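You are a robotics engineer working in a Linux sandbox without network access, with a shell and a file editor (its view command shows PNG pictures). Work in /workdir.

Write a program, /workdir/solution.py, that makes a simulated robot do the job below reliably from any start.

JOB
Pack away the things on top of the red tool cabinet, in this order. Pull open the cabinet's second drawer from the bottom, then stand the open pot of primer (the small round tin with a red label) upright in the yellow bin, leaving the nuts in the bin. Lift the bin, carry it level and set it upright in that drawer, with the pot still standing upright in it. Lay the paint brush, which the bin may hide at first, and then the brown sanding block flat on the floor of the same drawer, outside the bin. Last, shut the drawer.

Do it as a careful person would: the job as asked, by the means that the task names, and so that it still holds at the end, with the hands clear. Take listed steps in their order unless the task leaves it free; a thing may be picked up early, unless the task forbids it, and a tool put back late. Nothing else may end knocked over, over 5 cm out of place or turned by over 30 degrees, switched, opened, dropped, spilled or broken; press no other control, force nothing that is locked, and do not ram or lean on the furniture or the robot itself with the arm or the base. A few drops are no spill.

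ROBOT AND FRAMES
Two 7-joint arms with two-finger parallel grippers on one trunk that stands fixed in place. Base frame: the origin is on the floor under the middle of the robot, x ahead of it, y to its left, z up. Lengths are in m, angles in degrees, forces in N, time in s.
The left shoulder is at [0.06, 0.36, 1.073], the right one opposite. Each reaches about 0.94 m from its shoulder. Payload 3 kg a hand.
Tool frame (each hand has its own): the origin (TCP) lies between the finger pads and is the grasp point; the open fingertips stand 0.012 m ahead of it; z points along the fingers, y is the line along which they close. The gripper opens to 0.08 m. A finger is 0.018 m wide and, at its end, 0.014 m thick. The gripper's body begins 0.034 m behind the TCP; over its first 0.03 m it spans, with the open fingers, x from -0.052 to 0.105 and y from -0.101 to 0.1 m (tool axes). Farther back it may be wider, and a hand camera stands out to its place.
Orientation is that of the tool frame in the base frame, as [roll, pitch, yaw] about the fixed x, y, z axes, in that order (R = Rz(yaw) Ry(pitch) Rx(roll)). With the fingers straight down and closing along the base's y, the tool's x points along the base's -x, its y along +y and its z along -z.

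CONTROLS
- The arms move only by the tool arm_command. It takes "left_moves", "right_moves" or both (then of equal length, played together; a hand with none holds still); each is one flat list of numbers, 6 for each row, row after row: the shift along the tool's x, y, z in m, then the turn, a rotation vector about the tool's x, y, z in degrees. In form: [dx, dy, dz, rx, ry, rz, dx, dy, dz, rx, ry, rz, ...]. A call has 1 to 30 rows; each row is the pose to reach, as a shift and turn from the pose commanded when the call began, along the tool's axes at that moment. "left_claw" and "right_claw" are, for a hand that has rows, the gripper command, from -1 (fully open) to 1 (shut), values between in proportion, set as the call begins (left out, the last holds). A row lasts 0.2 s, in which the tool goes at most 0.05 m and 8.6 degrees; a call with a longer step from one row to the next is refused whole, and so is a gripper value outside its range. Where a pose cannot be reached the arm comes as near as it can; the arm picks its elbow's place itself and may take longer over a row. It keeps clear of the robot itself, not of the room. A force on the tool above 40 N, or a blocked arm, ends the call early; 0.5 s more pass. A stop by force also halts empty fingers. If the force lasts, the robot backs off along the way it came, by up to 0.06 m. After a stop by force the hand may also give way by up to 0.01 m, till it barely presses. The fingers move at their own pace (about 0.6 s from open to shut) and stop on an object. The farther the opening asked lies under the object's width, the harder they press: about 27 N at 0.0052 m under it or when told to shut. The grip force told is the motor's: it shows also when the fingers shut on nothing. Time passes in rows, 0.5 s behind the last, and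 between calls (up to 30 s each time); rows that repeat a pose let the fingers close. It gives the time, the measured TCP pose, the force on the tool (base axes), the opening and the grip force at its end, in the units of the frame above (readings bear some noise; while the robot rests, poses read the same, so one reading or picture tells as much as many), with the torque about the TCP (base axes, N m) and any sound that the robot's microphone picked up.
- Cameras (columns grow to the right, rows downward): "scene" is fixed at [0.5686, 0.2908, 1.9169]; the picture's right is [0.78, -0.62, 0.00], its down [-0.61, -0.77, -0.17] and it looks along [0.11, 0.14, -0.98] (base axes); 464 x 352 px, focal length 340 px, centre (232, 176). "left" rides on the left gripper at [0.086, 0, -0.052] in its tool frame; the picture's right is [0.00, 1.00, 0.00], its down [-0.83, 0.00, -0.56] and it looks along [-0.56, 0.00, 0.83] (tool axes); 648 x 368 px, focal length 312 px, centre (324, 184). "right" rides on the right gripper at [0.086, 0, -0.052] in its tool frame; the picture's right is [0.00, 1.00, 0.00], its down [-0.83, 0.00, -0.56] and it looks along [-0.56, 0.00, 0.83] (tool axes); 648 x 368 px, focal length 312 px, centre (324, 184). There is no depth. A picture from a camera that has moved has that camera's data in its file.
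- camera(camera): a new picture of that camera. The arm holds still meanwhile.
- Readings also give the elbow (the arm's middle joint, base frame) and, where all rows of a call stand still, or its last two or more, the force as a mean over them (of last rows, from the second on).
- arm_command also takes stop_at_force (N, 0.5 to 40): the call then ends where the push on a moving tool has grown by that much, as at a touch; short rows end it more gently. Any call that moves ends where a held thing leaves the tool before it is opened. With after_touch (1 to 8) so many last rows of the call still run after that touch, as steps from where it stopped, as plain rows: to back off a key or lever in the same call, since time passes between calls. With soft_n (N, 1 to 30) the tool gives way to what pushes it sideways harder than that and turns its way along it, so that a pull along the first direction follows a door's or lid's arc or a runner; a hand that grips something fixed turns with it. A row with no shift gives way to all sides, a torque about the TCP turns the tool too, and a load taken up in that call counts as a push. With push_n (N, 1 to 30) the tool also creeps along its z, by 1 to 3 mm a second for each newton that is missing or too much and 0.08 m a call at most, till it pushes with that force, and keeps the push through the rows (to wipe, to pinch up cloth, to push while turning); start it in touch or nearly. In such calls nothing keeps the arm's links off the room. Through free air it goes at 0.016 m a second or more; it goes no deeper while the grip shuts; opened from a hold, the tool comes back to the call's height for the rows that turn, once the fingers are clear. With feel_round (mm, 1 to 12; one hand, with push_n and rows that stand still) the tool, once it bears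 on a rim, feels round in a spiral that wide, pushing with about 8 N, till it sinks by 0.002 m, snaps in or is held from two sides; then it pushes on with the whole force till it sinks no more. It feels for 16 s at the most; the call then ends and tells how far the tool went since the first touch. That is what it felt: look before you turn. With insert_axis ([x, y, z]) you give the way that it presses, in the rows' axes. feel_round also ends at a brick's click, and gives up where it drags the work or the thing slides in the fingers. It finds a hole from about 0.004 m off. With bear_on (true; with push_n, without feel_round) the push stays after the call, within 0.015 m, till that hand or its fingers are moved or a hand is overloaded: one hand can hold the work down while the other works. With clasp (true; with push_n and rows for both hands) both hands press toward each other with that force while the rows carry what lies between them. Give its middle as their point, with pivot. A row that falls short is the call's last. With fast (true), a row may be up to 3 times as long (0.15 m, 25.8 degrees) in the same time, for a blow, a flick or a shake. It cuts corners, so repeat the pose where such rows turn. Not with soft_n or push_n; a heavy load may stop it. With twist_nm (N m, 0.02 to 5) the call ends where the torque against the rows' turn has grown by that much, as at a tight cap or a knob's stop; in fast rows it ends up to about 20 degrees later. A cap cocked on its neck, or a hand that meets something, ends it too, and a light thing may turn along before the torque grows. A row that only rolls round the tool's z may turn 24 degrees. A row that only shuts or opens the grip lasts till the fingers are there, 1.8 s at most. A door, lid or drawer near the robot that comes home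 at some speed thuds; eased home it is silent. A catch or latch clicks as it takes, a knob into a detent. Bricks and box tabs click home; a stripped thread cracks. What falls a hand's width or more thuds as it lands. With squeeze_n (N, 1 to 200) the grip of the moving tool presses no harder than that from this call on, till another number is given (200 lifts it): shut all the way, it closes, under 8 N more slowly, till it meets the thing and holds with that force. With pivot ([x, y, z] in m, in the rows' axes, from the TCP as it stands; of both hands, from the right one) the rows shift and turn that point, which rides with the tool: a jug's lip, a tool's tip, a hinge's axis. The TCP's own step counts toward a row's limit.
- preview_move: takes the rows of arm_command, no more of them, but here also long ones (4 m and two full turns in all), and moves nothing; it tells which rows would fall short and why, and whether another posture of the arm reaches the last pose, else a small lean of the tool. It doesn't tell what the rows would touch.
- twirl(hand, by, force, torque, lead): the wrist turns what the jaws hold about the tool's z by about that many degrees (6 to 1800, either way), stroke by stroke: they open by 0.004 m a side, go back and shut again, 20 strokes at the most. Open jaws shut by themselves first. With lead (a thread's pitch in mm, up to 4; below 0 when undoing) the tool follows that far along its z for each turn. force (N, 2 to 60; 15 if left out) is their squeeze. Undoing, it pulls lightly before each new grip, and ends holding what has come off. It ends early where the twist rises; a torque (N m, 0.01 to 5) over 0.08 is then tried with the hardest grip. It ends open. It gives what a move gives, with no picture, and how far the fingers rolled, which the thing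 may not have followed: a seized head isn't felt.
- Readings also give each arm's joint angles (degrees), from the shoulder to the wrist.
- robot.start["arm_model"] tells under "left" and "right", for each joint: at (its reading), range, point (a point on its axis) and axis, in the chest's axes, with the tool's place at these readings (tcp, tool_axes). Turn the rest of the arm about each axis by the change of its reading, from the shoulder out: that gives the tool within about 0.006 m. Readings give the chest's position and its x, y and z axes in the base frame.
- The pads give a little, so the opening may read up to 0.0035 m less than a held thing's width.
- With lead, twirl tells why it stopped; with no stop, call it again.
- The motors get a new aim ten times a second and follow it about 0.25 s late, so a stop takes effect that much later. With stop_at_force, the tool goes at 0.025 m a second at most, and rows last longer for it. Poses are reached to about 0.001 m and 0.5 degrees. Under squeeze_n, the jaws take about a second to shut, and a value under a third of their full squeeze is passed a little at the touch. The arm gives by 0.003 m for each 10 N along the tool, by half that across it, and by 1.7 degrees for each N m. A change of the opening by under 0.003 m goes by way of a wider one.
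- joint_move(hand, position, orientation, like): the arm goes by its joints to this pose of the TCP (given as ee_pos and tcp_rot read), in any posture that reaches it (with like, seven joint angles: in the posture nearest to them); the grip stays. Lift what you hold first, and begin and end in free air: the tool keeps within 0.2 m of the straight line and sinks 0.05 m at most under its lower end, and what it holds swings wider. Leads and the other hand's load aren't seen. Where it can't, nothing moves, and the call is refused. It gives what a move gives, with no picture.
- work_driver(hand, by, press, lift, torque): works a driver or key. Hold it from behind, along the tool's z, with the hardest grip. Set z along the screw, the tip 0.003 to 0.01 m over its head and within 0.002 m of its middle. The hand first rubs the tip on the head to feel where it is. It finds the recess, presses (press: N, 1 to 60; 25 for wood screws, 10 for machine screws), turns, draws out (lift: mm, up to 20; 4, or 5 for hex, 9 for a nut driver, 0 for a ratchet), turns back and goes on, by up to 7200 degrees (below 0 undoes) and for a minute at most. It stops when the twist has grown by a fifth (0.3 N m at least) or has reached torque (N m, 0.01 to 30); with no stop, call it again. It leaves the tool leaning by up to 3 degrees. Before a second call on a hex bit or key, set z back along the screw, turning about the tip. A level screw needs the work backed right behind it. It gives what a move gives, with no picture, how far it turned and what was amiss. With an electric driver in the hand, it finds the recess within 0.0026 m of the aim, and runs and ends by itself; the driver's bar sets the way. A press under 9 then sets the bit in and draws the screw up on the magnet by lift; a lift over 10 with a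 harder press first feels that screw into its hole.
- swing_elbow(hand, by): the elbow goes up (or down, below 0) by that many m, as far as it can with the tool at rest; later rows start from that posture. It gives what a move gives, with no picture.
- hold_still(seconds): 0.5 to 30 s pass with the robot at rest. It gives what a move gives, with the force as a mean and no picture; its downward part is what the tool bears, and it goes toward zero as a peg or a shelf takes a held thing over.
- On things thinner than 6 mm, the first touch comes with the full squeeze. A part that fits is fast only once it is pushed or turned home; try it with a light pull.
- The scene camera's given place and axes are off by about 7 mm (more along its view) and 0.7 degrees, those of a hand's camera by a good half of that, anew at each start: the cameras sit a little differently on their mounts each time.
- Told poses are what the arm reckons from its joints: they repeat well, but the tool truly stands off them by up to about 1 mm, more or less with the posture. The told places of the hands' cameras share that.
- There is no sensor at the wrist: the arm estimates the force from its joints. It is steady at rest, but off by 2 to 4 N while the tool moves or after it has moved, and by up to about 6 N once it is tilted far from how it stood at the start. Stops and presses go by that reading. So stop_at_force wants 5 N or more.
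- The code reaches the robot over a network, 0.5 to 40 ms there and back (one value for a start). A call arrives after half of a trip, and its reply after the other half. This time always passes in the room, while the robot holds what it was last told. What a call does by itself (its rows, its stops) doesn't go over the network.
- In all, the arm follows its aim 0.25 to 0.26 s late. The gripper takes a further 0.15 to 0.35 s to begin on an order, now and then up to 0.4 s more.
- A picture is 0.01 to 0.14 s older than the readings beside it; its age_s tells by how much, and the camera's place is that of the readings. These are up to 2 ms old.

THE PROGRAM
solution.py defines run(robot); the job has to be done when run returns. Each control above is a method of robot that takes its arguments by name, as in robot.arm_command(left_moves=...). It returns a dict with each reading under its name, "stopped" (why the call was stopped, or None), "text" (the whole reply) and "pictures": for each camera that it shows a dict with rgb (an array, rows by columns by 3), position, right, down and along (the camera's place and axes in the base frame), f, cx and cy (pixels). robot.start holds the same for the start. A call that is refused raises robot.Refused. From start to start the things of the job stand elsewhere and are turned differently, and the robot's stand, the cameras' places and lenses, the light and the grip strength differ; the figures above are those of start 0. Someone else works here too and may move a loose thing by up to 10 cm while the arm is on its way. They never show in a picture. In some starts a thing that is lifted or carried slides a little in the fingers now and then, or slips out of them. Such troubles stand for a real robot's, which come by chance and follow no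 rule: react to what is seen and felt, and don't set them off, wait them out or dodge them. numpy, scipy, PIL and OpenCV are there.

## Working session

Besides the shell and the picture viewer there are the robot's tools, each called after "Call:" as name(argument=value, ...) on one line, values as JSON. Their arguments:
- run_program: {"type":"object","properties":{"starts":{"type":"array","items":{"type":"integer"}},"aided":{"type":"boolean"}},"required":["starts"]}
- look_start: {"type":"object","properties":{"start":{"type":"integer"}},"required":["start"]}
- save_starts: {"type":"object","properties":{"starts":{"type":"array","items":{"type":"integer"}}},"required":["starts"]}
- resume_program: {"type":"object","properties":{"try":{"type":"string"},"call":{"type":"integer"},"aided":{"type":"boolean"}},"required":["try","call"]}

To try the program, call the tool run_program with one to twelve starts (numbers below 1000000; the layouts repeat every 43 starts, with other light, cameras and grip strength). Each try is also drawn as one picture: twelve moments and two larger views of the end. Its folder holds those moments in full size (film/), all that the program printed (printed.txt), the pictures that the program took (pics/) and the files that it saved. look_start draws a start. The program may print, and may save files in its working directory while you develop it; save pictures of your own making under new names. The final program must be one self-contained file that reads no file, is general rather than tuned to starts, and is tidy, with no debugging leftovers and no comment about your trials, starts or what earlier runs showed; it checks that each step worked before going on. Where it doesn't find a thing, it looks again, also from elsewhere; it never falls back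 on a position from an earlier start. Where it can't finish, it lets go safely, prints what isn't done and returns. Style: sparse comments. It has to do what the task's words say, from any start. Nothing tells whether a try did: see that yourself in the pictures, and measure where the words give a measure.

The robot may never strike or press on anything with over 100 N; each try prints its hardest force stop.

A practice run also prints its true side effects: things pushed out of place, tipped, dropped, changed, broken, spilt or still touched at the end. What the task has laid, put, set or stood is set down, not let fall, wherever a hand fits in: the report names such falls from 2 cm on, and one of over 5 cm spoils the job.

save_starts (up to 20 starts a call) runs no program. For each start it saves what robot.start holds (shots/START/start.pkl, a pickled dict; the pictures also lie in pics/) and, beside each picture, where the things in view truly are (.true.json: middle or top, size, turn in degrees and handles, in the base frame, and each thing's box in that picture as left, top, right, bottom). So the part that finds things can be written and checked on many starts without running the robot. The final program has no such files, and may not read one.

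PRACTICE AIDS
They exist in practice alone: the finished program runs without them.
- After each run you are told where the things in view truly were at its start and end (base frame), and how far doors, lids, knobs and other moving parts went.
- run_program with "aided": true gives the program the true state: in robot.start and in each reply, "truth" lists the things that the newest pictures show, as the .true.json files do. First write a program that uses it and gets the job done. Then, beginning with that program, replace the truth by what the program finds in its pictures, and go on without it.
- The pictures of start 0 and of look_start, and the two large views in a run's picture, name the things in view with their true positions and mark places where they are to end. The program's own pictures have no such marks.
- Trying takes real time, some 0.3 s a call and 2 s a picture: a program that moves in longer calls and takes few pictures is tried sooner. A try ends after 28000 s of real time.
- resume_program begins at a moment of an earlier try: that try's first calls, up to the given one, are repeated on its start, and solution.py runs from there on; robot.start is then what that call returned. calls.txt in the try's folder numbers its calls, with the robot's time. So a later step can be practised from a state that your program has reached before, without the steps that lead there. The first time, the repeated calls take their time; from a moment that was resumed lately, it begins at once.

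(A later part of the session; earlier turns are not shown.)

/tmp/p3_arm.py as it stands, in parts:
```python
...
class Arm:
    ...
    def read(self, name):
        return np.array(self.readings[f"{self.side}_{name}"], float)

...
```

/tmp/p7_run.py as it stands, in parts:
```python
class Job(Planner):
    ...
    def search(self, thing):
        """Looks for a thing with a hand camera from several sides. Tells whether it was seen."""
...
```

```bash
cd /workdir; awk '/PLAN bin/{f=1} f' runs/033_start157/log.txt | head -60 | cut -c1-230; cat dev/q4.py; cat dev/ed.py; cat dev/mont.py
```

```text
PLAN bin left cost 0.75 grasp [ 0.    -0.07   0.102] tilt -0 place [-0.157 -0.19   0.366] 180 (0.04, 0.02, 0.0, 0.0) 44 cpu 37
  #114 188.7 l arm_c moves=4 claw=-1.0 p[0.244, 0.359, 1.2] F[1.0, -1.2, -0.2] T[0.31, 0.15, 0.29] w0.0801 0.0 q[0, -70, 0, 150, 0, 100, 0] 
  #115 190.2 l joint dq 0.3 p[0.28, 0.395, 1.293] F[0.4, 0.0, -1.3] T[0.1, 0.05, 0.2] w0.0801 0.0 q[27, -67, -17, 134, -12, 100, -12] 
  #116 192.2 l joint dq 16.7 p[0.372, 0.444, 1.329] F[-1.6, -0.8, -1.1] T[-0.03, -0.18, 0.3] w0.0801 0.0 q[38, -56, -32, 120, -14, 96, -35] 
  #117 194.1 l joint dq 9.8 p[0.507, 0.449, 1.301] F[-0.4, -0.3, -0.1] T[0.07, 0.02, 0.08] w0.0801 0.0 q[72, -54, -53, 105, -27, 95, -42] 
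  #118 195.8 l joint dq 2.5 p[0.639, 0.395, 1.227] F[-0.6, -0.6, -1.3] T[0.04, 0.0, 0.35] w0.0801 0.0 q[107, -59, -70, 89, -46, 100, -47] 
  #119 197.3 l joint dq 1.7 p[0.73, 0.302, 1.152] F[0.5, -1.2, -0.6] T[-0.04, 0.16, 0.14] w0.0801 0.1 q[135, -58, -88, 74, -59, 101, -58] 
SEE #120 s pot- n0.90/0.06/0.09 3mm 0d | bin+ n0.94/0.30 2mm -0d | brush+ n0.99/0.61 2mm -0d | block+ n0.99/0.79 1mm 0d
SEE #121 l bin+ n0.86/0.35 4mm 0d
  #122 200.8 l arm_c moves=4 claw=0.25 p[0.73, 0.302, 1.152] F[0.3, -1.5, -0.3] T[0.05, 0.18, 0.14] w0.0305 0.0 q[135, -58, -88, 74, -59, 101, -58] 
  #123 202.2 l arm_c moves=2 stop_at_force=8 p[0.729, 0.304, 1.129] F[-1.4, -0.8, 0.3] T[-0.11, -0.14, 0.19] w0.0305 0.1 q[133, -59, -88, 77, -60, 98, -57] 
  #124 205.5 l arm_c moves=4 stop_at_force=8 p[0.729, 0.305, 1.062] F[0.2, -0.6, 0.2] T[0.01, 0.1, 0.0] w0.0305 0.1 q[130, -62, -91, 85, -62, 92, -54] 
  #125 207.2 l arm_c moves=4 claw=1.0 squeeze_n=200 p[0.729, 0.305, 1.062] F[1.8, -0.7, -0.6] T[0.31, 0.55, 0.23] w0.0031 32.1 q[131, -62, -91, 84, -62, 93, -54] 
  #126 208.7 l arm_c moves=5 p[0.729, 0.305, 1.084] F[-1.4, 0.4, 1.1] T[0.0, -0.22, 0.22] w0.0031 32.4 q[134, -61, -91, 78, -59, 98, -57] 
HELD lifted bin [0.656, 0.3, 1.022] tilt 0 slid [-5.  1. 27.] w 0.0031 pot tilt 0
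  #128 210.7 l arm_c moves=12 p[0.664, 0.287, 1.119] F[6.2, 0.2, 0.3] T[0.27, -0.5, -0.18] w0.0081 31.9 q[122, -57, -82, 94, -55, 95, -40] STOP row 7: the force on the tool passed its limit at 47 N (the readings are from after the
HELD advance bin [0.609, 0.279, 1.04] tilt 16 slid [ 2. 16. 41.] w 0.0081 pot tilt 16
  #130 212.8 l arm_c moves=13 p[0.645, 0.276, 1.136] F[7.5, -1.0, 2.7] T[0.31, -0.24, -0.42] w0.0106 32.3 q[120, -54, -80, 96, -51, 95, -33] STOP row 5: the force on the tool passed its limit at 59 N (the readings are from after t
HELD advance bin [0.603, 0.268, 1.047] tilt 26 slid [ 4. 31. 52.] w 0.0106 pot tilt 26
  #132 214.7 l arm_c moves=14 p[0.596, 0.256, 1.158] F[-2.5, 2.1, 15.6] T[0.21, -0.13, 0.13] w0.0084 32.6 q[113, -51, -74, 104, -46, 94, -20] STOP row 6: the force on the tool passed its limit at 51 N (the readings are from after 
HELD advance bin [0.604, 0.26, 1.054] tilt 58 slid [ 0. 83. 64.] w 0.0084 pot tilt 58
  #134 217.4 l arm_c moves=10 p[0.403, 0.185, 1.151] F[1.1, -0.9, -0.1] T[0.03, 0.29, 0.11] w0.0 22.3 q[91, -54, -49, 135, -32, 85, 33]  heard: thud, thud, thud, thud
  #135 218.4 l arm_c moves=2 p[0.371, 0.177, 1.155] F[-0.1, -1.1, 0.1] T[0.12, 0.13, 0.32] w0.0 21.7 q[89, -56, -44, 139, -31, 85, 40]  heard: thud, thud, thud, thud
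  #136 219.3 l arm_c moves=2 p[0.37, 0.178, 1.126] F[-0.2, -0.4, 0.0] T[-0.06, -0.02, 0.34] w0.0 22.5 q[88, -56, -46, 143, -32, 81, 42]  heard: thud
  #137 220.5 l joint dq 0.7 p[0.37, 0.178, 1.096] F[-1.1, -1.0, -0.4] T[0.16, 0.05, 0.24] w0.0 22.4 q[102, -73, -54, 145, -48, 90, 56] 
  #138 223.7 l arm_c moves=13 p[0.357, 0.18, 0.801] F[0.5, 0.2, 0.0] T[-0.05, 0.1, 0.07] w0.0 22.2 q[109, -68, -104, 157, -93, 60, 78]  heard: thud
  #139 225.6 l arm_c moves=6 p[0.354, 0.182, 0.682] F[-1.2, 0.2, 0.0] T[-0.14, -0.09, 0.09] w0.0 22.1 q[120, -76, -126, 148, -114, 55, 90] 
HELD advance bin [0.604, 0.26, 1.054] tilt 58 slid [-250.  111. -417.] w 0.0 pot tilt 58
  #141 227.8 l arm_c moves=4 claw=0.3 p[0.354, 0.182, 0.682] F[-1.1, 0.0, 0.2] T[-0.15, -0.13, 0.14] w0.028 0.0 q[120, -76, -126, 148, -114, 55, 90] 
  #142 228.9 l arm_c moves=3 p[0.354, 0.188, 0.741] F[0.2, -1.2, -0.3] T[0.08, 0.22, 0.23] w0.028 0.0 q[113, -71, -116, 154, -105, 56, 87] 
  #143 230.4 l joint dq 0.8 p[0.409, 0.21, 0.807] F[0.0, -0.3, -0.4] T[0.08, -0.09, 0.2] w0.028 0.0 q[104, -70, -104, 154, -98, 61, 83] 
  #144 231.5 l joint dq 0.7 p[0.447, 0.247, 0.877] F[0.7, -1.9, -0.6] T[0.17, 0.09, 0.39] w0.028 0.0 q[94, -71, -91, 154, -91, 66, 79] 
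  #145 232.9 l joint dq 5.0 p[0.452, 0.362, 1.0] F[-0.1, -0.5, -0.9] T[0.06, 0.0, 0.27] w0.028 0.1 q[69, -66, -67, 154, -66, 71, 58] 
  #146 234.4 l joint dq 1.3 p[0.385, 0.432, 1.107] F[-0.6, -0.8, -0.7] T[-0.08, 0.06, 0.19] w0.028 0.1 q[48, -72, -46, 152, -47, 84, 40] 
  #147 235.9 l joint dq 2.6 p[0.298, 0.427, 1.178] F[0.5, 0.3, -0.2] T[0.08, 0.15, 0.15] w0.028 0.1 q[21, -70, -21, 151, -22, 91, 18] 
  #148 237.3 l joint dq 0.2 p[0.243, 0.36, 1.2] F[0.1, -0.1, -0.1] T[0.03, 0.1, 0.4] w0.028 0.0 q[0, -70, 0, 150, 0, 100, 0] 
SEE #149 s pot- d0.72/0.82/0.09 d0.67/0.73/0.11 LOST | bin- n0.50/0.25 d0.53/0.25 LOST | brush+ n0.99/0.61 2mm -0d | block+ n0.98/0.86 d0.98/0.86 d0.78/0.55 6mm 2d
SEARCH bin
  #150 241.4 l joint dq 0.9 p[0.349, 0.361, 1.284] F[0.2, -1.0, -0.4] T[-0.04, 0.12, 0.13] w0.028 0.1 q[10, -44, -9, 126, 1, 100, 1] 
  #151 243.0 l joint dq 1.5 p[0.487, 0.353, 1.311] F[0.1, -1.2, -0.1] T[0.07, 0.02, 0.19] w0.028 0.0 q[19, -19, -18, 102, 3, 100, 2] 
  #152 244.4 l joint dq 2.2 p[0.618, 0.302, 1.292] F[0.4, -0.7, -0.6] T[0.09, 0.3, 0.24] w0.028 0.0 q[33, 7, -30, 77, 4, 101, 4] 
SEE #153 l pot- d0.77/0.72/0.07 LOST | bin-  LOST | brush- n0.66/0.85 2mm -0d | block+ n0.83/0.76 4mm 1d
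  #154 248.4 l joint dq 17.1 p[0.614, 0.315, 1.357] F[-0.7, 0.0, -0.8] T[-0.01, -0.06, 0.02] w0.028 0.2 q[34, -2, -26, 81, -8, 92, -36] 
  #155 250.1 l joint dq 4.1 p[0.627, 0.334, 1.392] F[-0.7, 0.2, -0.6] T[0.02, -0.03, 0.14] w0.028 0.1 q[66, -10, -53, 84, -19, 82, -74] 
  #156 251.7 l joint dq 2.6 p[0.665, 0.34, 1.381] F[0.1, -0.7, -0.4] T[0.09, 0.04, 0.27] w0.028 0.1 q[87, -20, -67, 88, -31, 72, -113] 
  #157 253.3 l joint dq 0.9 p[0.719, 0.304, 1.318] F[-0.9, -0.5, -1.0] T[0.07, -0.13, 0.19] w0.028 0.1 q[107, -30, -80, 92, -46, 63, -150] 
SEE #158 l pot- d0.74/0.86/0.05 LOST | bin-  LOST | brush+ n0.98/0.77 2mm 0d | block+ n0.93/0.88 5mm -1d
  #159 256.8 l joint dq 4.2 p[0.657, 0.209, 1.374] F[0.0, -0.6, 0.1] T[0.07, 0.17, 0.34] w0.028 0.0 q[95, -6, -66, 89, -49, 74, -115] 
  #160 258.4 l joint dq 2.5 p[0.652, 0.117, 1.25] F[-0.3, -0.8, -1.2] T[-0.1, 0.14, 0.15] w0.028 0.1 q[74, 19, -42, 87, -51, 86, -79] 
SEE #161 l pot- d0.74/0.79/0.06 d0.70/0.54/0.13 LOST | bin-  LOST | brush- n0.63/0.78 2mm 0d | block+ n0.88/0.81 16mm -2d WRONG
  #162 262.0 l joint dq 1.2 p[0.592, 0.273, 1.227] F[0.1, -1.6, -0.5] T[-0.02, 0.11, 0.3] w0.028 0.0 q[56, -3, -33, 103, -38, 89, -60] 
  #163 263.4 l joint dq 0.2 p[0.476, 0.352, 1.234] F[-0.4, -1.4, -0.9] T[0.21, -0.05, 0.29] w0.028 0.1 q[37, -26, -21, 119, -26, 93, -40] 
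  #164 264.9 l joint dq 0.4 p[0.347, 0.376, 1.235] F[1.0, -2.2, -0.7] T[0.17, -0.05, 0.32] w0.028 0.1 q[18, -48, -10, 134, -13, 96, -20] 
  #165 266.3 l joint dq 0.2 p[0.244, 0.36, 1.2] F[-0.2, -1.2, 0.6] T[0.03, 0.13, 0.32] w0.028 0.1 q[0, -70, 0, 150, 0, 100, 0] 
  #166 267.6 r joint dq 0.3 p[0.32, -0.239, 1.222] F[-2.7, -0.6, -2.0] T[0.04, 0.05, 0.01] w0.0801 0.1 q[21, -48, 3, 137, 1, 92, 9] 
  #167 269.1 r joint dq 0.9 p[0.395, -0.131, 1.202] F[-2.3, -0.4, -2.0] T[-0.13, -0.16, -0.08] w0.0801 0.1 q[27, -26, 6, 125, 2, 84, 19] 
  #168 270.6 r joint dq 1.8 p[0.439, -0.0, 1.135] F[-0.8, -2.2, -0.8] T[0.34, 0.11, -0.03] w0.0801 0.0 q[33, -4, 9, 112, 2, 76, 30] 
  #169 272.1 r joint dq 0.2 p[0.438, 0.131, 1.026] F[-1.5, 1.4, 0.0] T[-0.13, 0.29, 0.01] w0.0801 0.0 q[42, 18, 10, 100, 3, 68, 40] 
  #170 273.6 r joint dq 0.2 p[0.389, 0.239, 0.884] F[-2.0, -0.5, -1.4] T[-0.05, 0.04, -0.07] w0.0801 0.0 q[49, 40, 12, 87, 4, 60, 50] 
  #171 275.0 r joint dq 1.8 p[0.302, 0.299, 0.722] F[-1.8, 1.1, -0.6] T[-0.14, 0.13, -0.19] w0.0801 0.0 q[57, 62, 13, 75, 7, 52, 59] 
import re,glob,collections
import numpy as np
n=collections.Counter()
for f in sorted(glob.glob('/workdir/runs/0[123]*_start*/log.txt')):
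    for l in open(f):
        m=re.match(r'HELD (\w+) (.*?) \[(.*?)\] tilt (\d+) slid \[(.*?)\] w ([\d.]+)',l)
        if not m: continue
        s=np.array([float(x) for x in m[5].split()]); w=float(m[6]); n[m[2]]+=m[1]=='lifted'
        exp=max(0,(w-.003)/.016)*70*.8+3 if m[2]=='bin' else 0
        if w>0 and (abs(s[2]-exp)>11 or abs(s[0])>9): print(f[14:27],m[1],m[2],m[4],s,w)
print(n)
def sub(f,a,b):
    s=open('/workdir/dev/'+f).read(); assert s.count(a)==1,(f,a,s.count(a)); open('/workdir/dev/'+f,'w').write(s.replace(a,b))
def cut(f,a,b,new):
    s=open('/workdir/dev/'+f).read(); assert s.count(a)==1,(f,a,s.count(a)); i=s.index(a); j=s.index(b,i) if b else len(s); open('/workdir/dev/'+f,'w').write(s[:i]+new+s[j:])
import sys,cv2,numpy as np
out,cols,scale=sys.argv[1],int(sys.argv[2]),float(sys.argv[3])
ims=[]
for f in sys.argv[4:]:
    im=cv2.resize(cv2.imread(f),None,fx=scale,fy=scale,interpolation=cv2.INTER_AREA if scale<1 else cv2.INTER_CUBIC)
    cv2.putText(im,'/'.join(f.split('/')[-3:]).replace('runs/','').replace('/pics','')[:-4],(3,12),0,0.4,(0,255,0),1); ims.append(im)
h=max(i.shape[0] for i in ims); w=max(i.shape[1] for i in ims)
W=np.zeros((h*((len(ims)+cols-1)//cols),w*cols,3),np.uint8)
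for k,i in enumerate(ims): W[k//cols*h:k//cols*h+i.shape[0],k%cols*w:k%cols*w+i.shape[1]]=i
cv2.imwrite(out,W)
```

```bash
cd /workdir; cat > dev/q5.py <<'E'
import re,glob,numpy as np
rows=[]
for f in sorted(glob.glob('/workdir/runs/0[23]*_start*/log.txt')):
    L=open(f).read().split('\n')
    for i,l in enumerate(L):
        m=re.match(r'HELD lifted (.*?) \[(.*?)\] tilt (\d+) slid \[(.*?)\] w ([\d.]+)',l)
        if not m: continue
        def FT(l):
            return [np.array([float(x) for x in re.search(k+r'\[(.*?)\]',l)[1].split(',')]) for k in (' F',' T')]
        try: (F0,T0),(F1,T1)=FT(L[i-2]),FT(L[i-1]); (Fb,Tb)=FT(L[i-3])
        except Exception as e: continue
        rows.append((m[1],f[14:27],F0[2],F1[2],F1[2]-F0[2],np.linalg.norm((T1-T0)[:2]),np.linalg.norm(T1[:2]),m[3],m[4],m[5]))
for n in ('bin','pot'):
    for r in sorted([r for r in rows if r[0]==n],key=lambda r:r[3]): print('%s %s F0 %.1f F1 %.1f d %.1f dT %.2f T %.2f tilt %s slid %s w %s'%r)
E
python dev/q5.py; ls runs/033_start157/*.pkl | head -40 | xargs -n1 basename | tr '\n' ' '
```

```text
bin 031_start91/l F0 0.4 F1 -11.4 d -11.8 dT 1.07 T 0.69 tilt 0 slid  1. -2.  3. w 0.0031
bin 031_start99/l F0 -1.0 F1 -11.1 d -10.1 dT 1.16 T 0.63 tilt 1 slid  1. -1.  3. w 0.0029
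bin 029_start84/l F0 -1.2 F1 -10.9 d -9.7 dT 0.87 T 0.69 tilt 3 slid 2. 1. 5. w 0.0037
bin 031_start98/l F0 -0.4 F1 -10.3 d -9.9 dT 1.11 T 0.59 tilt 4 slid 1. 1. 7. w 0.0043
bin 033_start162/ F0 0.9 F1 -10.2 d -11.1 dT 0.91 T 0.70 tilt 0 slid  0. -1.  4. w 0.0031
bin 032_start131/ F0 0.6 F1 -10.1 d -10.7 dT 1.03 T 0.62 tilt 1 slid -2. -1.  4. w 0.0034
bin 031_start97/l F0 0.3 F1 -9.9 d -10.2 dT 0.88 T 0.37 tilt 1 slid -1. -2.  3. w 0.0032
bin 026_start0/lo F0 2.0 F1 -9.8 d -11.8 dT 1.03 T 0.33 tilt 5 slid  4. -2. 10. w 0.0046
bin 029_start66/l F0 0.2 F1 -9.6 d -9.8 dT 1.21 T 0.86 tilt 1 slid 9. 1. 5. w 0.0032
bin 032_start133/ F0 0.1 F1 -9.6 d -9.7 dT 0.84 T 0.42 tilt 0 slid  3. -2.  2. w 0.003
bin 032_start143/ F0 -0.2 F1 -9.5 d -9.3 dT 1.00 T 0.53 tilt 0 slid -1.  2.  3. w 0.003
bin 033_start163/ F0 -0.1 F1 -9.4 d -9.3 dT 1.22 T 0.84 tilt 0 slid  1. -1.  3. w 0.003
bin 027_start14/l F0 0.2 F1 -9.3 d -9.5 dT 1.16 T 0.66 tilt 1 slid  1. -2.  4. w 0.0032
bin 033_start155/ F0 -0.7 F1 -9.3 d -8.6 dT 1.07 T 0.88 tilt 0 slid -1. -2.  3. w 0.0031
bin 032_start150/ F0 0.3 F1 -9.2 d -9.5 dT 0.75 T 0.51 tilt 7 slid -0. 13. 24. w 0.0087
bin 033_start159/ F0 -2.2 F1 -9.2 d -7.0 dT 1.19 T 0.89 tilt 1 slid  1.  3. 11. w 0.0049
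bin 026_start8/lo F0 0.1 F1 -9.1 d -9.2 dT 0.77 T 0.20 tilt 3 slid -0.  1.  8. w 0.0041
bin 033_start166/ F0 -0.3 F1 -9.1 d -8.8 dT 1.24 T 1.05 tilt 2 slid -2. -1.  5. w 0.0034
bin 027_start23/l F0 -0.1 F1 -9.0 d -8.9 dT 1.21 T 0.74 tilt 1 slid -3.  1.  5. w 0.0034
bin 027_start6/lo F0 0.3 F1 -8.9 d -9.2 dT 0.91 T 0.48 tilt 3 slid 1. 0. 6. w 0.0039
bin 029_start49/l F0 0.1 F1 -8.9 d -9.0 dT 0.93 T 0.69 tilt 0 slid -1. -2.  3. w 0.003
bin 031_start87/l F0 -0.4 F1 -8.9 d -8.5 dT 0.93 T 0.84 tilt 7 slid  5.  4. 10. w 0.0052
bin 031_start96/l F0 1.1 F1 -8.9 d -10.0 dT 1.05 T 0.66 tilt 2 slid -0.  1.  5. w 0.0034
bin 032_start151/ F0 1.6 F1 -8.8 d -10.4 dT 1.07 T 0.41 tilt 1 slid 2. 2. 3. w 0.003
bin 033_start154/ F0 1.4 F1 -8.8 d -10.2 dT 0.87 T 0.51 tilt 0 slid -1. -1.  3. w 0.0032
bin 029_start78/l F0 0.6 F1 -8.6 d -9.2 dT 1.06 T 0.35 tilt 3 slid -1.  0.  7. w 0.0039
bin 032_start148/ F0 1.2 F1 -8.6 d -9.8 dT 0.83 T 0.56 tilt 4 slid   2. -11.  20. w 0.0075
bin 031_start104/ F0 1.6 F1 -8.5 d -10.1 dT 0.99 T 0.73 tilt 0 slid 3. 1. 3. w 0.0033
bin 031_start102/ F0 0.8 F1 -8.4 d -9.2 dT 1.16 T 0.66 tilt 1 slid -1. -2.  3. w 0.0032
bin 033_start160/ F0 1.8 F1 -8.4 d -10.2 dT 0.85 T 0.54 tilt 1 slid  7.  6. 13. w 0.0054
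bin 031_start89/l F0 1.4 F1 -8.3 d -9.7 dT 1.28 T 0.59 tilt 0 slid  0. -2.  4. w 0.0029
bin 032_start135/ F0 0.7 F1 -8.1 d -8.8 dT 0.84 T 0.53 tilt 6 slid -0. 12. 22. w 0.0083
bin 027_start36/l F0 0.2 F1 -8.0 d -8.2 dT 1.32 T 0.82 tilt 4 slid -2. -1.  7. w 0.004
bin 032_start153/ F0 -0.5 F1 -8.0 d -7.5 dT 1.16 T 0.50 tilt 0 slid  0. -2.  3. w 0.003
bin 031_start93/l F0 2.1 F1 -7.9 d -10.0 dT 0.51 T 0.53 tilt 8 slid -0.  4. 13. w 0.0055
bin 032_start129/ F0 1.0 F1 -7.9 d -8.9 dT 0.92 T 0.51 tilt 1 slid  2. -4. 13. w 0.0053
bin 031_start101/ F0 0.2 F1 -7.8 d -8.0 dT 1.16 T 0.76 tilt 7 slid  1.  3. 11. w 0.0049
bin 031_start95/l F0 -1.7 F1 -7.8 d -6.1 dT 1.06 T 0.67 tilt 7 slid -0.  3. 11. w 0.005
bin 033_start161/ F0 0.8 F1 -7.8 d -8.6 dT 1.10 T 0.71 tilt 2 slid -0.  6. 13. w 0.0055
bin 032_start149/ F0 1.1 F1 -7.6 d -8.7 dT 0.83 T 0.67 tilt 1 slid  0. -1.  3. w 0.0028
bin 029_start85/l F0 0.3 F1 -7.4 d -7.7 dT 1.19 T 0.63 tilt 1 slid  2. -1.  4. w 0.0032
bin 032_start137/ F0 2.1 F1 -7.1 d -9.2 dT 1.37 T 0.62 tilt 1 slid  2.  3. 11. w 0.0049
bin 033_start156/ F0 2.3 F1 -7.1 d -9.4 dT 1.00 T 0.72 tilt 1 slid -3. -4. 12. w 0.0054
bin 032_start146/ F0 1.2 F1 -6.6 d -7.8 dT 1.27 T 0.66 tilt 0 slid  1. -1.  3. w 0.003
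bin 033_start165/ F0 1.4 F1 -6.5 d -7.9 dT 0.87 T 0.41 tilt 1 slid -1. -2.  8. w 0.0041
bin 029_start72/l F0 1.6 F1 -5.8 d -7.4 dT 0.75 T 0.29 tilt 1 slid 1. 0. 5. w 0.0031
bin 032_start153/ F0 1.3 F1 -5.6 d -6.9 dT 0.72 T 0.39 tilt 1 slid  2. -3.  3. w 0.0029
bin 032_start143/ F0 0.3 F1 -5.5 d -5.8 dT 0.80 T 0.39 tilt 1 slid  6. -3.  3. w 0.0029
bin 033_start159/ F0 0.3 F1 -5.4 d -5.7 dT 0.91 T 0.61 tilt 7 slid  1. -2.  1. w 0.0029
bin 031_start89/l F0 1.1 F1 -5.3 d -6.4 dT 0.66 T 0.21 tilt 1 slid 1. 2. 3. w 0.0029
bin 029_start72/l F0 -0.3 F1 -5.0 d -4.7 dT 0.91 T 0.63 tilt 1 slid  7. -2.  3. w 0.0029
bin 027_start14/l F0 0.8 F1 -4.5 d -5.3 dT 0.75 T 0.39 tilt 1 slid  2. -2.  3. w 0.0029
bin 029_start78/l F0 2.1 F1 -4.3 d -6.4 dT 0.84 T 0.24 tilt 1 slid -7. -2.  2. w 0.0029
bin 031_start101/ F0 -0.1 F1 -3.8 d -3.7 dT 0.49 T 0.22 tilt 1 slid -0.  2.  3. w 0.0031
bin 033_start157/ F0 -0.6 F1 1.1 d 1.7 dT 0.83 T 0.22 tilt 0 slid -5.  1. 27. w 0.0031
pot 033_start159/ F0 0.3 F1 -8.9 d -9.2 dT 0.35 T 0.18 tilt 2 slid  0. -1.  3. w 0.0039
pot 029_start85/l F0 -0.1 F1 -6.4 d -6.3 dT 0.43 T 0.49 tilt 3 slid  0. -1.  3. w 0.0049
pot 031_start87/l F0 -0.3 F1 -6.3 d -6.0 dT 0.70 T 0.39 tilt 4 slid -1. -1.  2. w 0.0034
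pot 033_start162/ F0 -0.7 F1 -6.2 d -5.5 dT 0.36 T 0.23 tilt 3 slid 1. 1. 2. w 0.0031
pot 032_start133/ F0 1.3 F1 -6.1 d -7.4 dT 0.90 T 0.21 tilt 4 slid -2. -2.  3. w 0.0034
pot 029_start66/l F0 -0.4 F1 -5.9 d -5.5 dT 0.75 T 0.25 tilt 3 slid 0. 2. 2. w 0.0049
pot 029_start78/l F0 -0.8 F1 -5.9 d -5.1 dT 0.33 T 0.04 tilt 2 slid 2. 3. 2. w 0.005
pot 031_start91/l F0 -1.0 F1 -5.9 d -4.9 dT 0.83 T 0.65 tilt 2 slid -0. -1.  3. w 0.0055
pot 032_start150/ F0 -1.5 F1 -5.5 d -4.0 dT 0.19 T 0.17 tilt 6 slid -2. -2.  5. w 0.0053
pot 033_start166/ F0 -0.8 F1 -5.5 d -4.7 dT 0.46 T 0.14 tilt 3 slid 1. 2. 2. w 0.0031
pot 031_start91/l F0 0.9 F1 -5.3 d -6.2 dT 0.49 T 0.42 tilt 3 slid 0. 1. 2. w 0.0027
pot 032_start149/ F0 0.8 F1 -5.3 d -6.1 dT 0.42 T 0.31 tilt 3 slid 0. 2. 2. w 0.0049
pot 033_start163/ F0 1.7 F1 -5.3 d -7.0 dT 0.58 T 0.23 tilt 3 slid -0. -1.  2. w 0.0047
pot 033_start166/ F0 0.5 F1 -5.3 d -5.8 dT 0.62 T 0.19 tilt 3 slid 0. 2. 2. w 0.0028
pot 031_start96/l F0 -0.2 F1 -5.2 d -5.0 dT 0.27 T 0.28 tilt 2 slid -0. -1.  3. w 0.0051
pot 031_start99/l F0 0.7 F1 -5.2 d -5.9 dT 0.68 T 0.29 tilt 2 slid 0. 1. 1. w 0.0029
pot 032_start131/ F0 0.7 F1 -5.1 d -5.8 dT 0.79 T 0.32 tilt 3 slid  0. -2.  3. w 0.0045
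pot 033_start163/ F0 1.2 F1 -5.1 d -6.3 dT 0.54 T 0.41 tilt 3 slid 1. 2. 3. w 0.0054
pot 032_start133/ F0 1.8 F1 -4.9 d -6.7 dT 0.71 T 0.22 tilt 3 slid 0. 2. 1. w 0.003
pot 032_start143/ F0 0.6 F1 -4.9 d -5.5 dT 0.64 T 0.24 tilt 2 slid 1. 2. 3. w 0.0046
pot 032_start153/ F0 1.7 F1 -4.8 d -6.5 dT 0.40 T 0.22 tilt 4 slid -2. -2.  3. w 0.0038
pot 033_start155/ F0 1.2 F1 -4.7 d -5.9 dT 0.58 T 0.36 tilt 2 slid  1. -1.  3. w 0.0051
pot 026_start8/lo F0 0.0 F1 -4.6 d -4.6 dT 0.36 T 0.50 tilt 2 slid  1. -2.  1. w 0.0032
pot 031_start102/ F0 3.6 F1 -4.5 d -8.1 dT 0.59 T 0.05 tilt 2 slid  0. -2.  2. w 0.0053
pot 031_start97/l F0 0.3 F1 -4.5 d -4.8 dT 0.39 T 0.11 tilt 4 slid -1. -2.  2. w 0.0032
pot 033_start154/ F0 0.1 F1 -4.5 d -4.6 dT 0.42 T 0.23 tilt 2 slid -0.  1.  2. w 0.0032
pot 033_start156/ F0 0.4 F1 -4.4 d -4.8 dT 0.50 T 0.05 tilt 3 slid -0.  2.  1. w 0.0029
pot 031_start93/l F0 1.7 F1 -4.3 d -6.0 dT 0.59 T 0.29 tilt 2 slid  0. -1.  2. w 0.0053
pot 033_start154/ F0 1.5 F1 -4.3 d -5.8 dT 0.61 T 0.41 tilt 2 slid 1. 1. 2. w 0.0038
pot 033_start157/ F0 -0.5 F1 -4.3 d -3.8 dT 0.38 T 0.18 tilt 2 slid  1. -1.  2. w 0.0039
pot 026_start0/lo F0 0.4 F1 -4.2 d -4.6 dT 0.26 T 0.28 tilt 2 slid  0. -3.  2. w 0.0043
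pot 029_start84/l F0 0.5 F1 -4.2 d -4.7 dT 0.36 T 0.20 tilt 4 slid  0. -2.  3. w 0.0034
pot 031_start96/l F0 1.2 F1 -4.1 d -5.3 dT 0.28 T 0.10 tilt 4 slid -1.  2.  2. w 0.0041
pot 033_start160/ F0 2.5 F1 -4.1 d -6.6 dT 0.43 T 0.10 tilt 3 slid  0. -1.  2. w 0.0048
pot 027_start6/lo F0 0.5 F1 -4.0 d -4.5 dT 0.55 T 0.29 tilt 2 slid -0. -1.  1. w 0.0053
pot 032_start129/ F0 0.7 F1 -4.0 d -4.7 dT 0.47 T 0.26 tilt 2 slid  0. -2.  2. w 0.0046
pot 031_start104/ F0 0.9 F1 -3.9 d -4.8 dT 0.32 T 0.37 tilt 2 slid  1. -2.  2. w 0.0035
pot 029_start72/l F0 -0.5 F1 -3.8 d -3.3 dT 0.24 T 0.13 tilt 2 slid 1. 2. 2. w 0.0036
pot 031_start101/ F0 3.1 F1 -3.8 d -6.9 dT 0.92 T 0.46 tilt 4 slid -1.  2.  3. w 0.0046
pot 033_start162/ F0 1.4 F1 -3.8 d -5.2 dT 0.72 T 0.44 tilt 3 slid -1.  2.  2. w 0.0043
pot 031_start89/l F0 0.5 F1 -3.7 d -4.2 dT 0.43 T 0.27 tilt 2 slid  1. -1.  1. w 0.0035
pot 031_start95/l F0 -1.0 F1 -3.7 d -2.7 dT 0.43 T 0.21 tilt 6 slid -2.  3.  4. w 0.0041
pot 027_start23/l F0 -1.1 F1 -3.5 d -2.4 dT 0.21 T 0.17 tilt 2 slid -0.  1.  2. w 0.0034
pot 032_start129/ F0 0.6 F1 -3.5 d -4.1 dT 0.38 T 0.26 tilt 2 slid -1. -2.  2. w 0.005
pot 032_start151/ F0 1.5 F1 -3.5 d -5.0 dT 0.51 T 0.10 tilt 3 slid -1.  2.  2. w 0.0049
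pot 032_start153/ F0 4.1 F1 -3.5 d -7.6 dT 0.47 T 0.12 tilt 3 slid 1. 1. 2. w 0.0028
pot 032_start146/ F0 2.8 F1 -3.4 d -6.2 dT 0.60 T 0.28 tilt 3 slid -2.  2.  1. w 0.003
pot 031_start98/l F0 0.0 F1 -3.3 d -3.3 dT 0.56 T 0.35 tilt 3 slid -0. -2.  1. w 0.0051
pot 032_start135/ F0 0.7 F1 -3.3 d -4.0 dT 0.24 T 0.07 tilt 2 slid -0. -1.  3. w 0.0036
pot 029_start85/l F0 2.2 F1 -3.1 d -5.3 dT 0.43 T 0.07 tilt 4 slid -3.  2.  3. w 0.0034
pot 032_start143/ F0 3.0 F1 -3.1 d -6.1 dT 0.64 T 0.42 tilt 3 slid -0.  1.  2. w 0.005
pot 032_start148/ F0 0.4 F1 -3.1 d -3.5 dT 0.34 T 0.23 tilt 3 slid 0. 1. 3. w 0.0052
pot 029_start49/l F0 -1.1 F1 -3.0 d -1.9 dT 0.23 T 0.42 tilt 2 slid  2. -2.  1. w 0.0032
pot 033_start161/ F0 1.5 F1 -3.0 d -4.5 dT 0.47 T 0.53 tilt 4 slid -1. -2.  2. w 0.0046
pot 031_start101/ F0 2.2 F1 -2.9 d -5.1 dT 0.36 T 0.19 tilt 2 slid  1. -1.  2. w 0.0054
pot 027_start14/l F0 2.2 F1 -2.6 d -4.8 dT 0.34 T 0.27 tilt 2 slid 1. 1. 0. w 0.0047
pot 027_start36/l F0 0.7 F1 -2.6 d -3.3 dT 0.26 T 0.21 tilt 4 slid -1. -2.  3. w 0.0036
pot 026_start0/lo F0 2.1 F1 -2.3 d -4.4 dT 0.57 T 0.31 tilt 3 slid -0. -1.  2. w 0.005
pot 031_start95/l F0 0.4 F1 -2.2 d -2.6 dT 0.72 T 0.49 tilt 5 slid -2.  2.  4. w 0.0043
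pot 032_start137/ F0 3.8 F1 -1.9 d -5.7 dT 0.53 T 0.27 tilt 2 slid  1. -1.  1. w 0.0029
pot 029_start78/l F0 0.4 F1 -1.7 d -2.1 dT 0.56 T 0.14 tilt 4 slid -2.  2.  3. w 0.0034
pot 033_start165/ F0 2.7 F1 -1.3 d -4.0 dT 0.41 T 0.22 tilt 3 slid -1.  2.  1. w 0.0031
pot 027_start14/l F0 3.1 F1 -0.7 d -3.8 dT 0.38 T 0.12 tilt 3 slid  1. -1.  2. w 0.0054
d002_left.pkl d003_right.pkl d004_scene.pkl d010_scene.pkl d015_left.pkl d020_scene.pkl d021_scene.pkl d049_scene.pkl d075_scene.pkl d076_scene.pkl d083_scene.pkl d084_left.pkl d094_scene.pkl d095_left.pkl d112_scene.pkl d113_scene.pkl d120_scene.pkl d121_left.pkl d149_scene.pkl d153_left.pkl d158_left.pkl d161_left.pkl d172_right.pkl d174_right.pkl d189_left.pkl d192_left.pkl d202_left.pkl d208_left.pkl d211_left.pkl d222_right.pkl d227_right.pkl d230_right.pkl 
```

```bash
cd /workdir; python dev/mont.py dev/m0.png 2 0.8 runs/033_start157/pics/146_left.png runs/033_start157/pics/153_left.png runs/033_start157/pics/155_left.png runs/033_start157/pics/157_left.png; ls runs/033_start157/pics/*.png | xargs -n1 basename | tr '\n' ' '
```

```text
000_left.png 000_right.png 000_scene.png 002_left.png 003_right.png 004_scene.png 012_scene.png 018_left.png 024_scene.png 025_scene.png 060_scene.png 092_scene.png 093_scene.png 102_scene.png 103_left.png 110_left.png 114_left.png 115_scene.png 116_left.png 118_left.png 121_left.png 136_scene.png 137_scene.png 145_scene.png 146_left.png 153_left.png 155_left.png 157_left.png 159_left.png 167_left.png 177_scene.png 181_left.png 187_left.png 190_left.png 202_right.png 205_right.png 221_left.png 224_left.png 235_left.png 242_left.png 245_left.png 257_right.png 262_right.png 266_right.png 
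```

View /workdir/dev/m0.png

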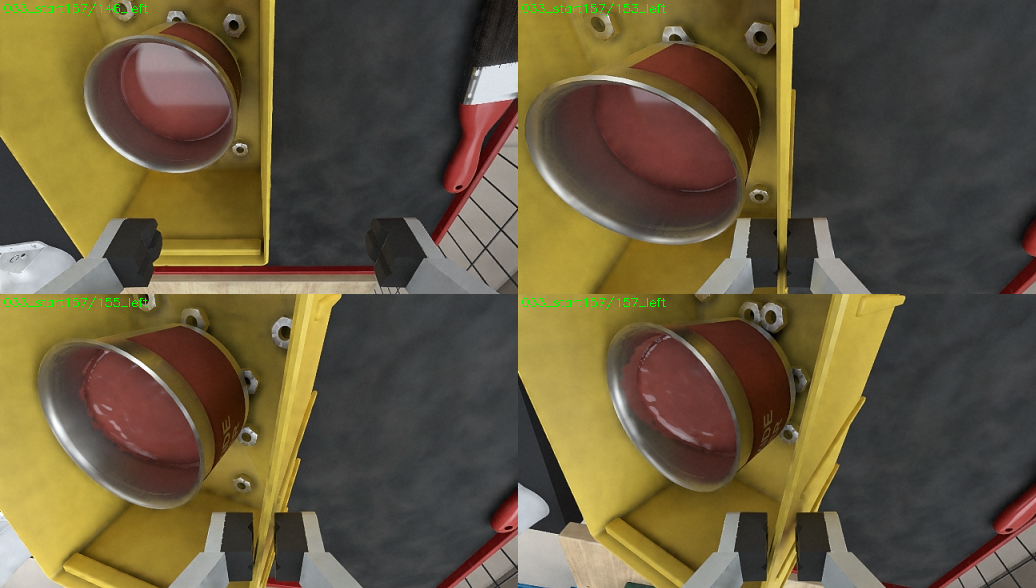

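```bash
cd /workdir; python dev/q4.py; grep -n "left the\|leaves" runs/03*/log.txt runs/029*/log.txt | cut -c1-300 | head -20
```

```text
027_start36/l lifted sanding block 0 [ 3. -0. 14.] 0.0614
031_start95/l lifted sanding block 0 [-6. -0. 19.] 0.0613
031_start95/l advance sanding block 0 [-5. -0. 19.] 0.0612
031_start95/l advance sanding block 1 [-5. -0. 19.] 0.0612
031_start95/l down sanding block 0 [-5.  0. 19.] 0.0612
032_start137/ lifted sanding block 0 [ 0. -0. 20.] 0.0615
032_start137/ advance sanding block 0 [ 1. -0. 20.] 0.0612
032_start137/ advance sanding block 0 [ 1. -0. 22.] 0.0609
032_start137/ down sanding block 0 [ 0. -0. 22.] 0.0609
033_start157/ lifted bin 0 [-5.  1. 27.] 0.0031
033_start157/ advance bin 16 [ 2. 16. 41.] 0.0081
033_start157/ advance bin 26 [ 4. 31. 52.] 0.0106
033_start157/ advance bin 58 [ 0. 83. 64.] 0.0084
033_start160/ advance bin 5 [10.  9. 16.] 0.0068
033_start160/ advance bin 4 [10.  8. 18.] 0.0068
033_start160/ down bin 0 [10.  5. 12.] 0.0054
Counter({'pot': 63, 'bin': 55, 'sanding block': 52, 'brush': 47})
runs/030_start49/log.txt:4:  #5 221.9 l arm_c moves=2 p[0.49, 0.018, 1.105] F[0.6, -1.2, 0.1] T[-0.03, 0.07, 0.01] w0.0 30.8 q[45, -3, -6, 118, -1, 61, 97] STOP row 2: the held thing left the tool heard: thud, thud, thud, thud
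runs/031_start102/log.txt:224:  #221 387.1 l arm_c moves=6 p[0.353, 0.229, 0.42] F[1.2, 0.2, 1.2] T[-0.11, 0.04, -0.03] w0.0 29.4 q[44, 84, -14, 109, -55, 5, 6] STOP row 6: the held thing left the tool heard: thud
runs/031_start89/log.txt:223:  #219 380.1 l arm_c moves=13 p[0.537, 0.548, 1.015] F[-1.3, 0.2, 0.3] T[-0.15, 0.05, 0.06] w0.0 28.4 q[-16, -2, -6, 130, 0, 52, 67] STOP row 12: the held thing left the tool
runs/031_start95/log.txt:86:  #86 136.9 l arm_c moves=7 p[0.687, 0.01, 1.168] F[0.5, -0.2, 0.9] T[0.04, 0.05, 0.09] w0.0 19.1 q[22, 35, 4, 55, 12, 91, 86] STOP row 7: the held thing left the tool
runs/031_start97/log.txt:163:  #161 269.4 r arm_c moves=7 p[0.362, -0.044, 0.612] F[0.9, -2.7, 0.1] T[0.29, 0.0, -0.13] w0.0 23.9 q[40, 50, 6, 128, 16, 12, 26] STOP row 7: the held thing left the tool heard: thud
runs/032_start133/log.txt:250:  #244 411.3 l arm_c moves=13 p[0.534, 0.257, 1.015] F[-1.3, -0.1, 0.5] T[0.13, -0.22, -0.01] w0.0 32.7 q[22, -6, -10, 135, -1, 51, -6] STOP row 8: the held thing left the tool
runs/032_start150/log.txt:186:  #183 308.0 l arm_c moves=17 p[0.73, 0.237, 1.013] F[-0.8, 1.5, -0.8] T[0.03, 0.01, -0.13] w0.0 16.6 q[-138, -43, 130, 77, 37, 86, 21] STOP row 7: the held thing left the tool
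runs/033_start156/log.txt:184:  #181 305.8 r arm_c moves=21 stop_at_force=5.45 p[0.431, -0.084, 0.395] F[-1.6, -1.9, 3.0] T[0.03, -0.12, -0.11] w0.0 18.3 q[37, 90, 0, 94, 1, -4, 35] STOP row 9: the held thing left the tool
runs/033_start159/log.txt:216:  #213 348.5 l arm_c moves=13 p[0.382, 0.229, 0.735] F[3.0, 0.6, -2.0] T[0.12, 0.24, 0.12] w0.0 22.0 q[9, 23, 8, 152, -45, 17, -5] STOP row 13: the held thing left the tool heard: thud
runs/033_start163/log.txt:162:  #160 251.0 l arm_c moves=10 p[0.529, 0.022, 1.125] F[-1.5, -0.2, -1.0] T[-0.16, 0.1, 0.07] w0.0 30.1 q[115, 40, -97, 108, 40, 77, 91] STOP row 9: the held thing left the tool heard: thud, thud, thud, thud
runs/033_start166/log.txt:238:  #234 382.1 l arm_c moves=16 p[0.687, 0.157, 1.018] F[1.5, -1.1, -1.7] T[0.01, 0.2, 0.02] w0.0 23.8 q[20, 28, -11, 88, 28, 76, 57] STOP row 16: the held thing left the tool
runs/029_start49/log.txt:126:  #125 219.3 l arm_c moves=12 p[0.452, -0.002, 1.102] F[-0.7, 1.2, -0.3] T[-0.22, 0.18, 0.22] w0.0 30.6 q[47, -6, -4, 122, 0, 60, 82] STOP row 12: the held thing left the tool heard: thud, thud, thud, thud
runs/029_start78/log.txt:311:  #303 540.8 l arm_c moves=10 p[0.461, 0.257, 0.751] F[1.9, 1.6, -1.3] T[0.01, 0.1, 0.19] w0.0 22.7 q[28, 24, -10, 144, -115, 26, -15] STOP row 3: the held thing left the tool
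```

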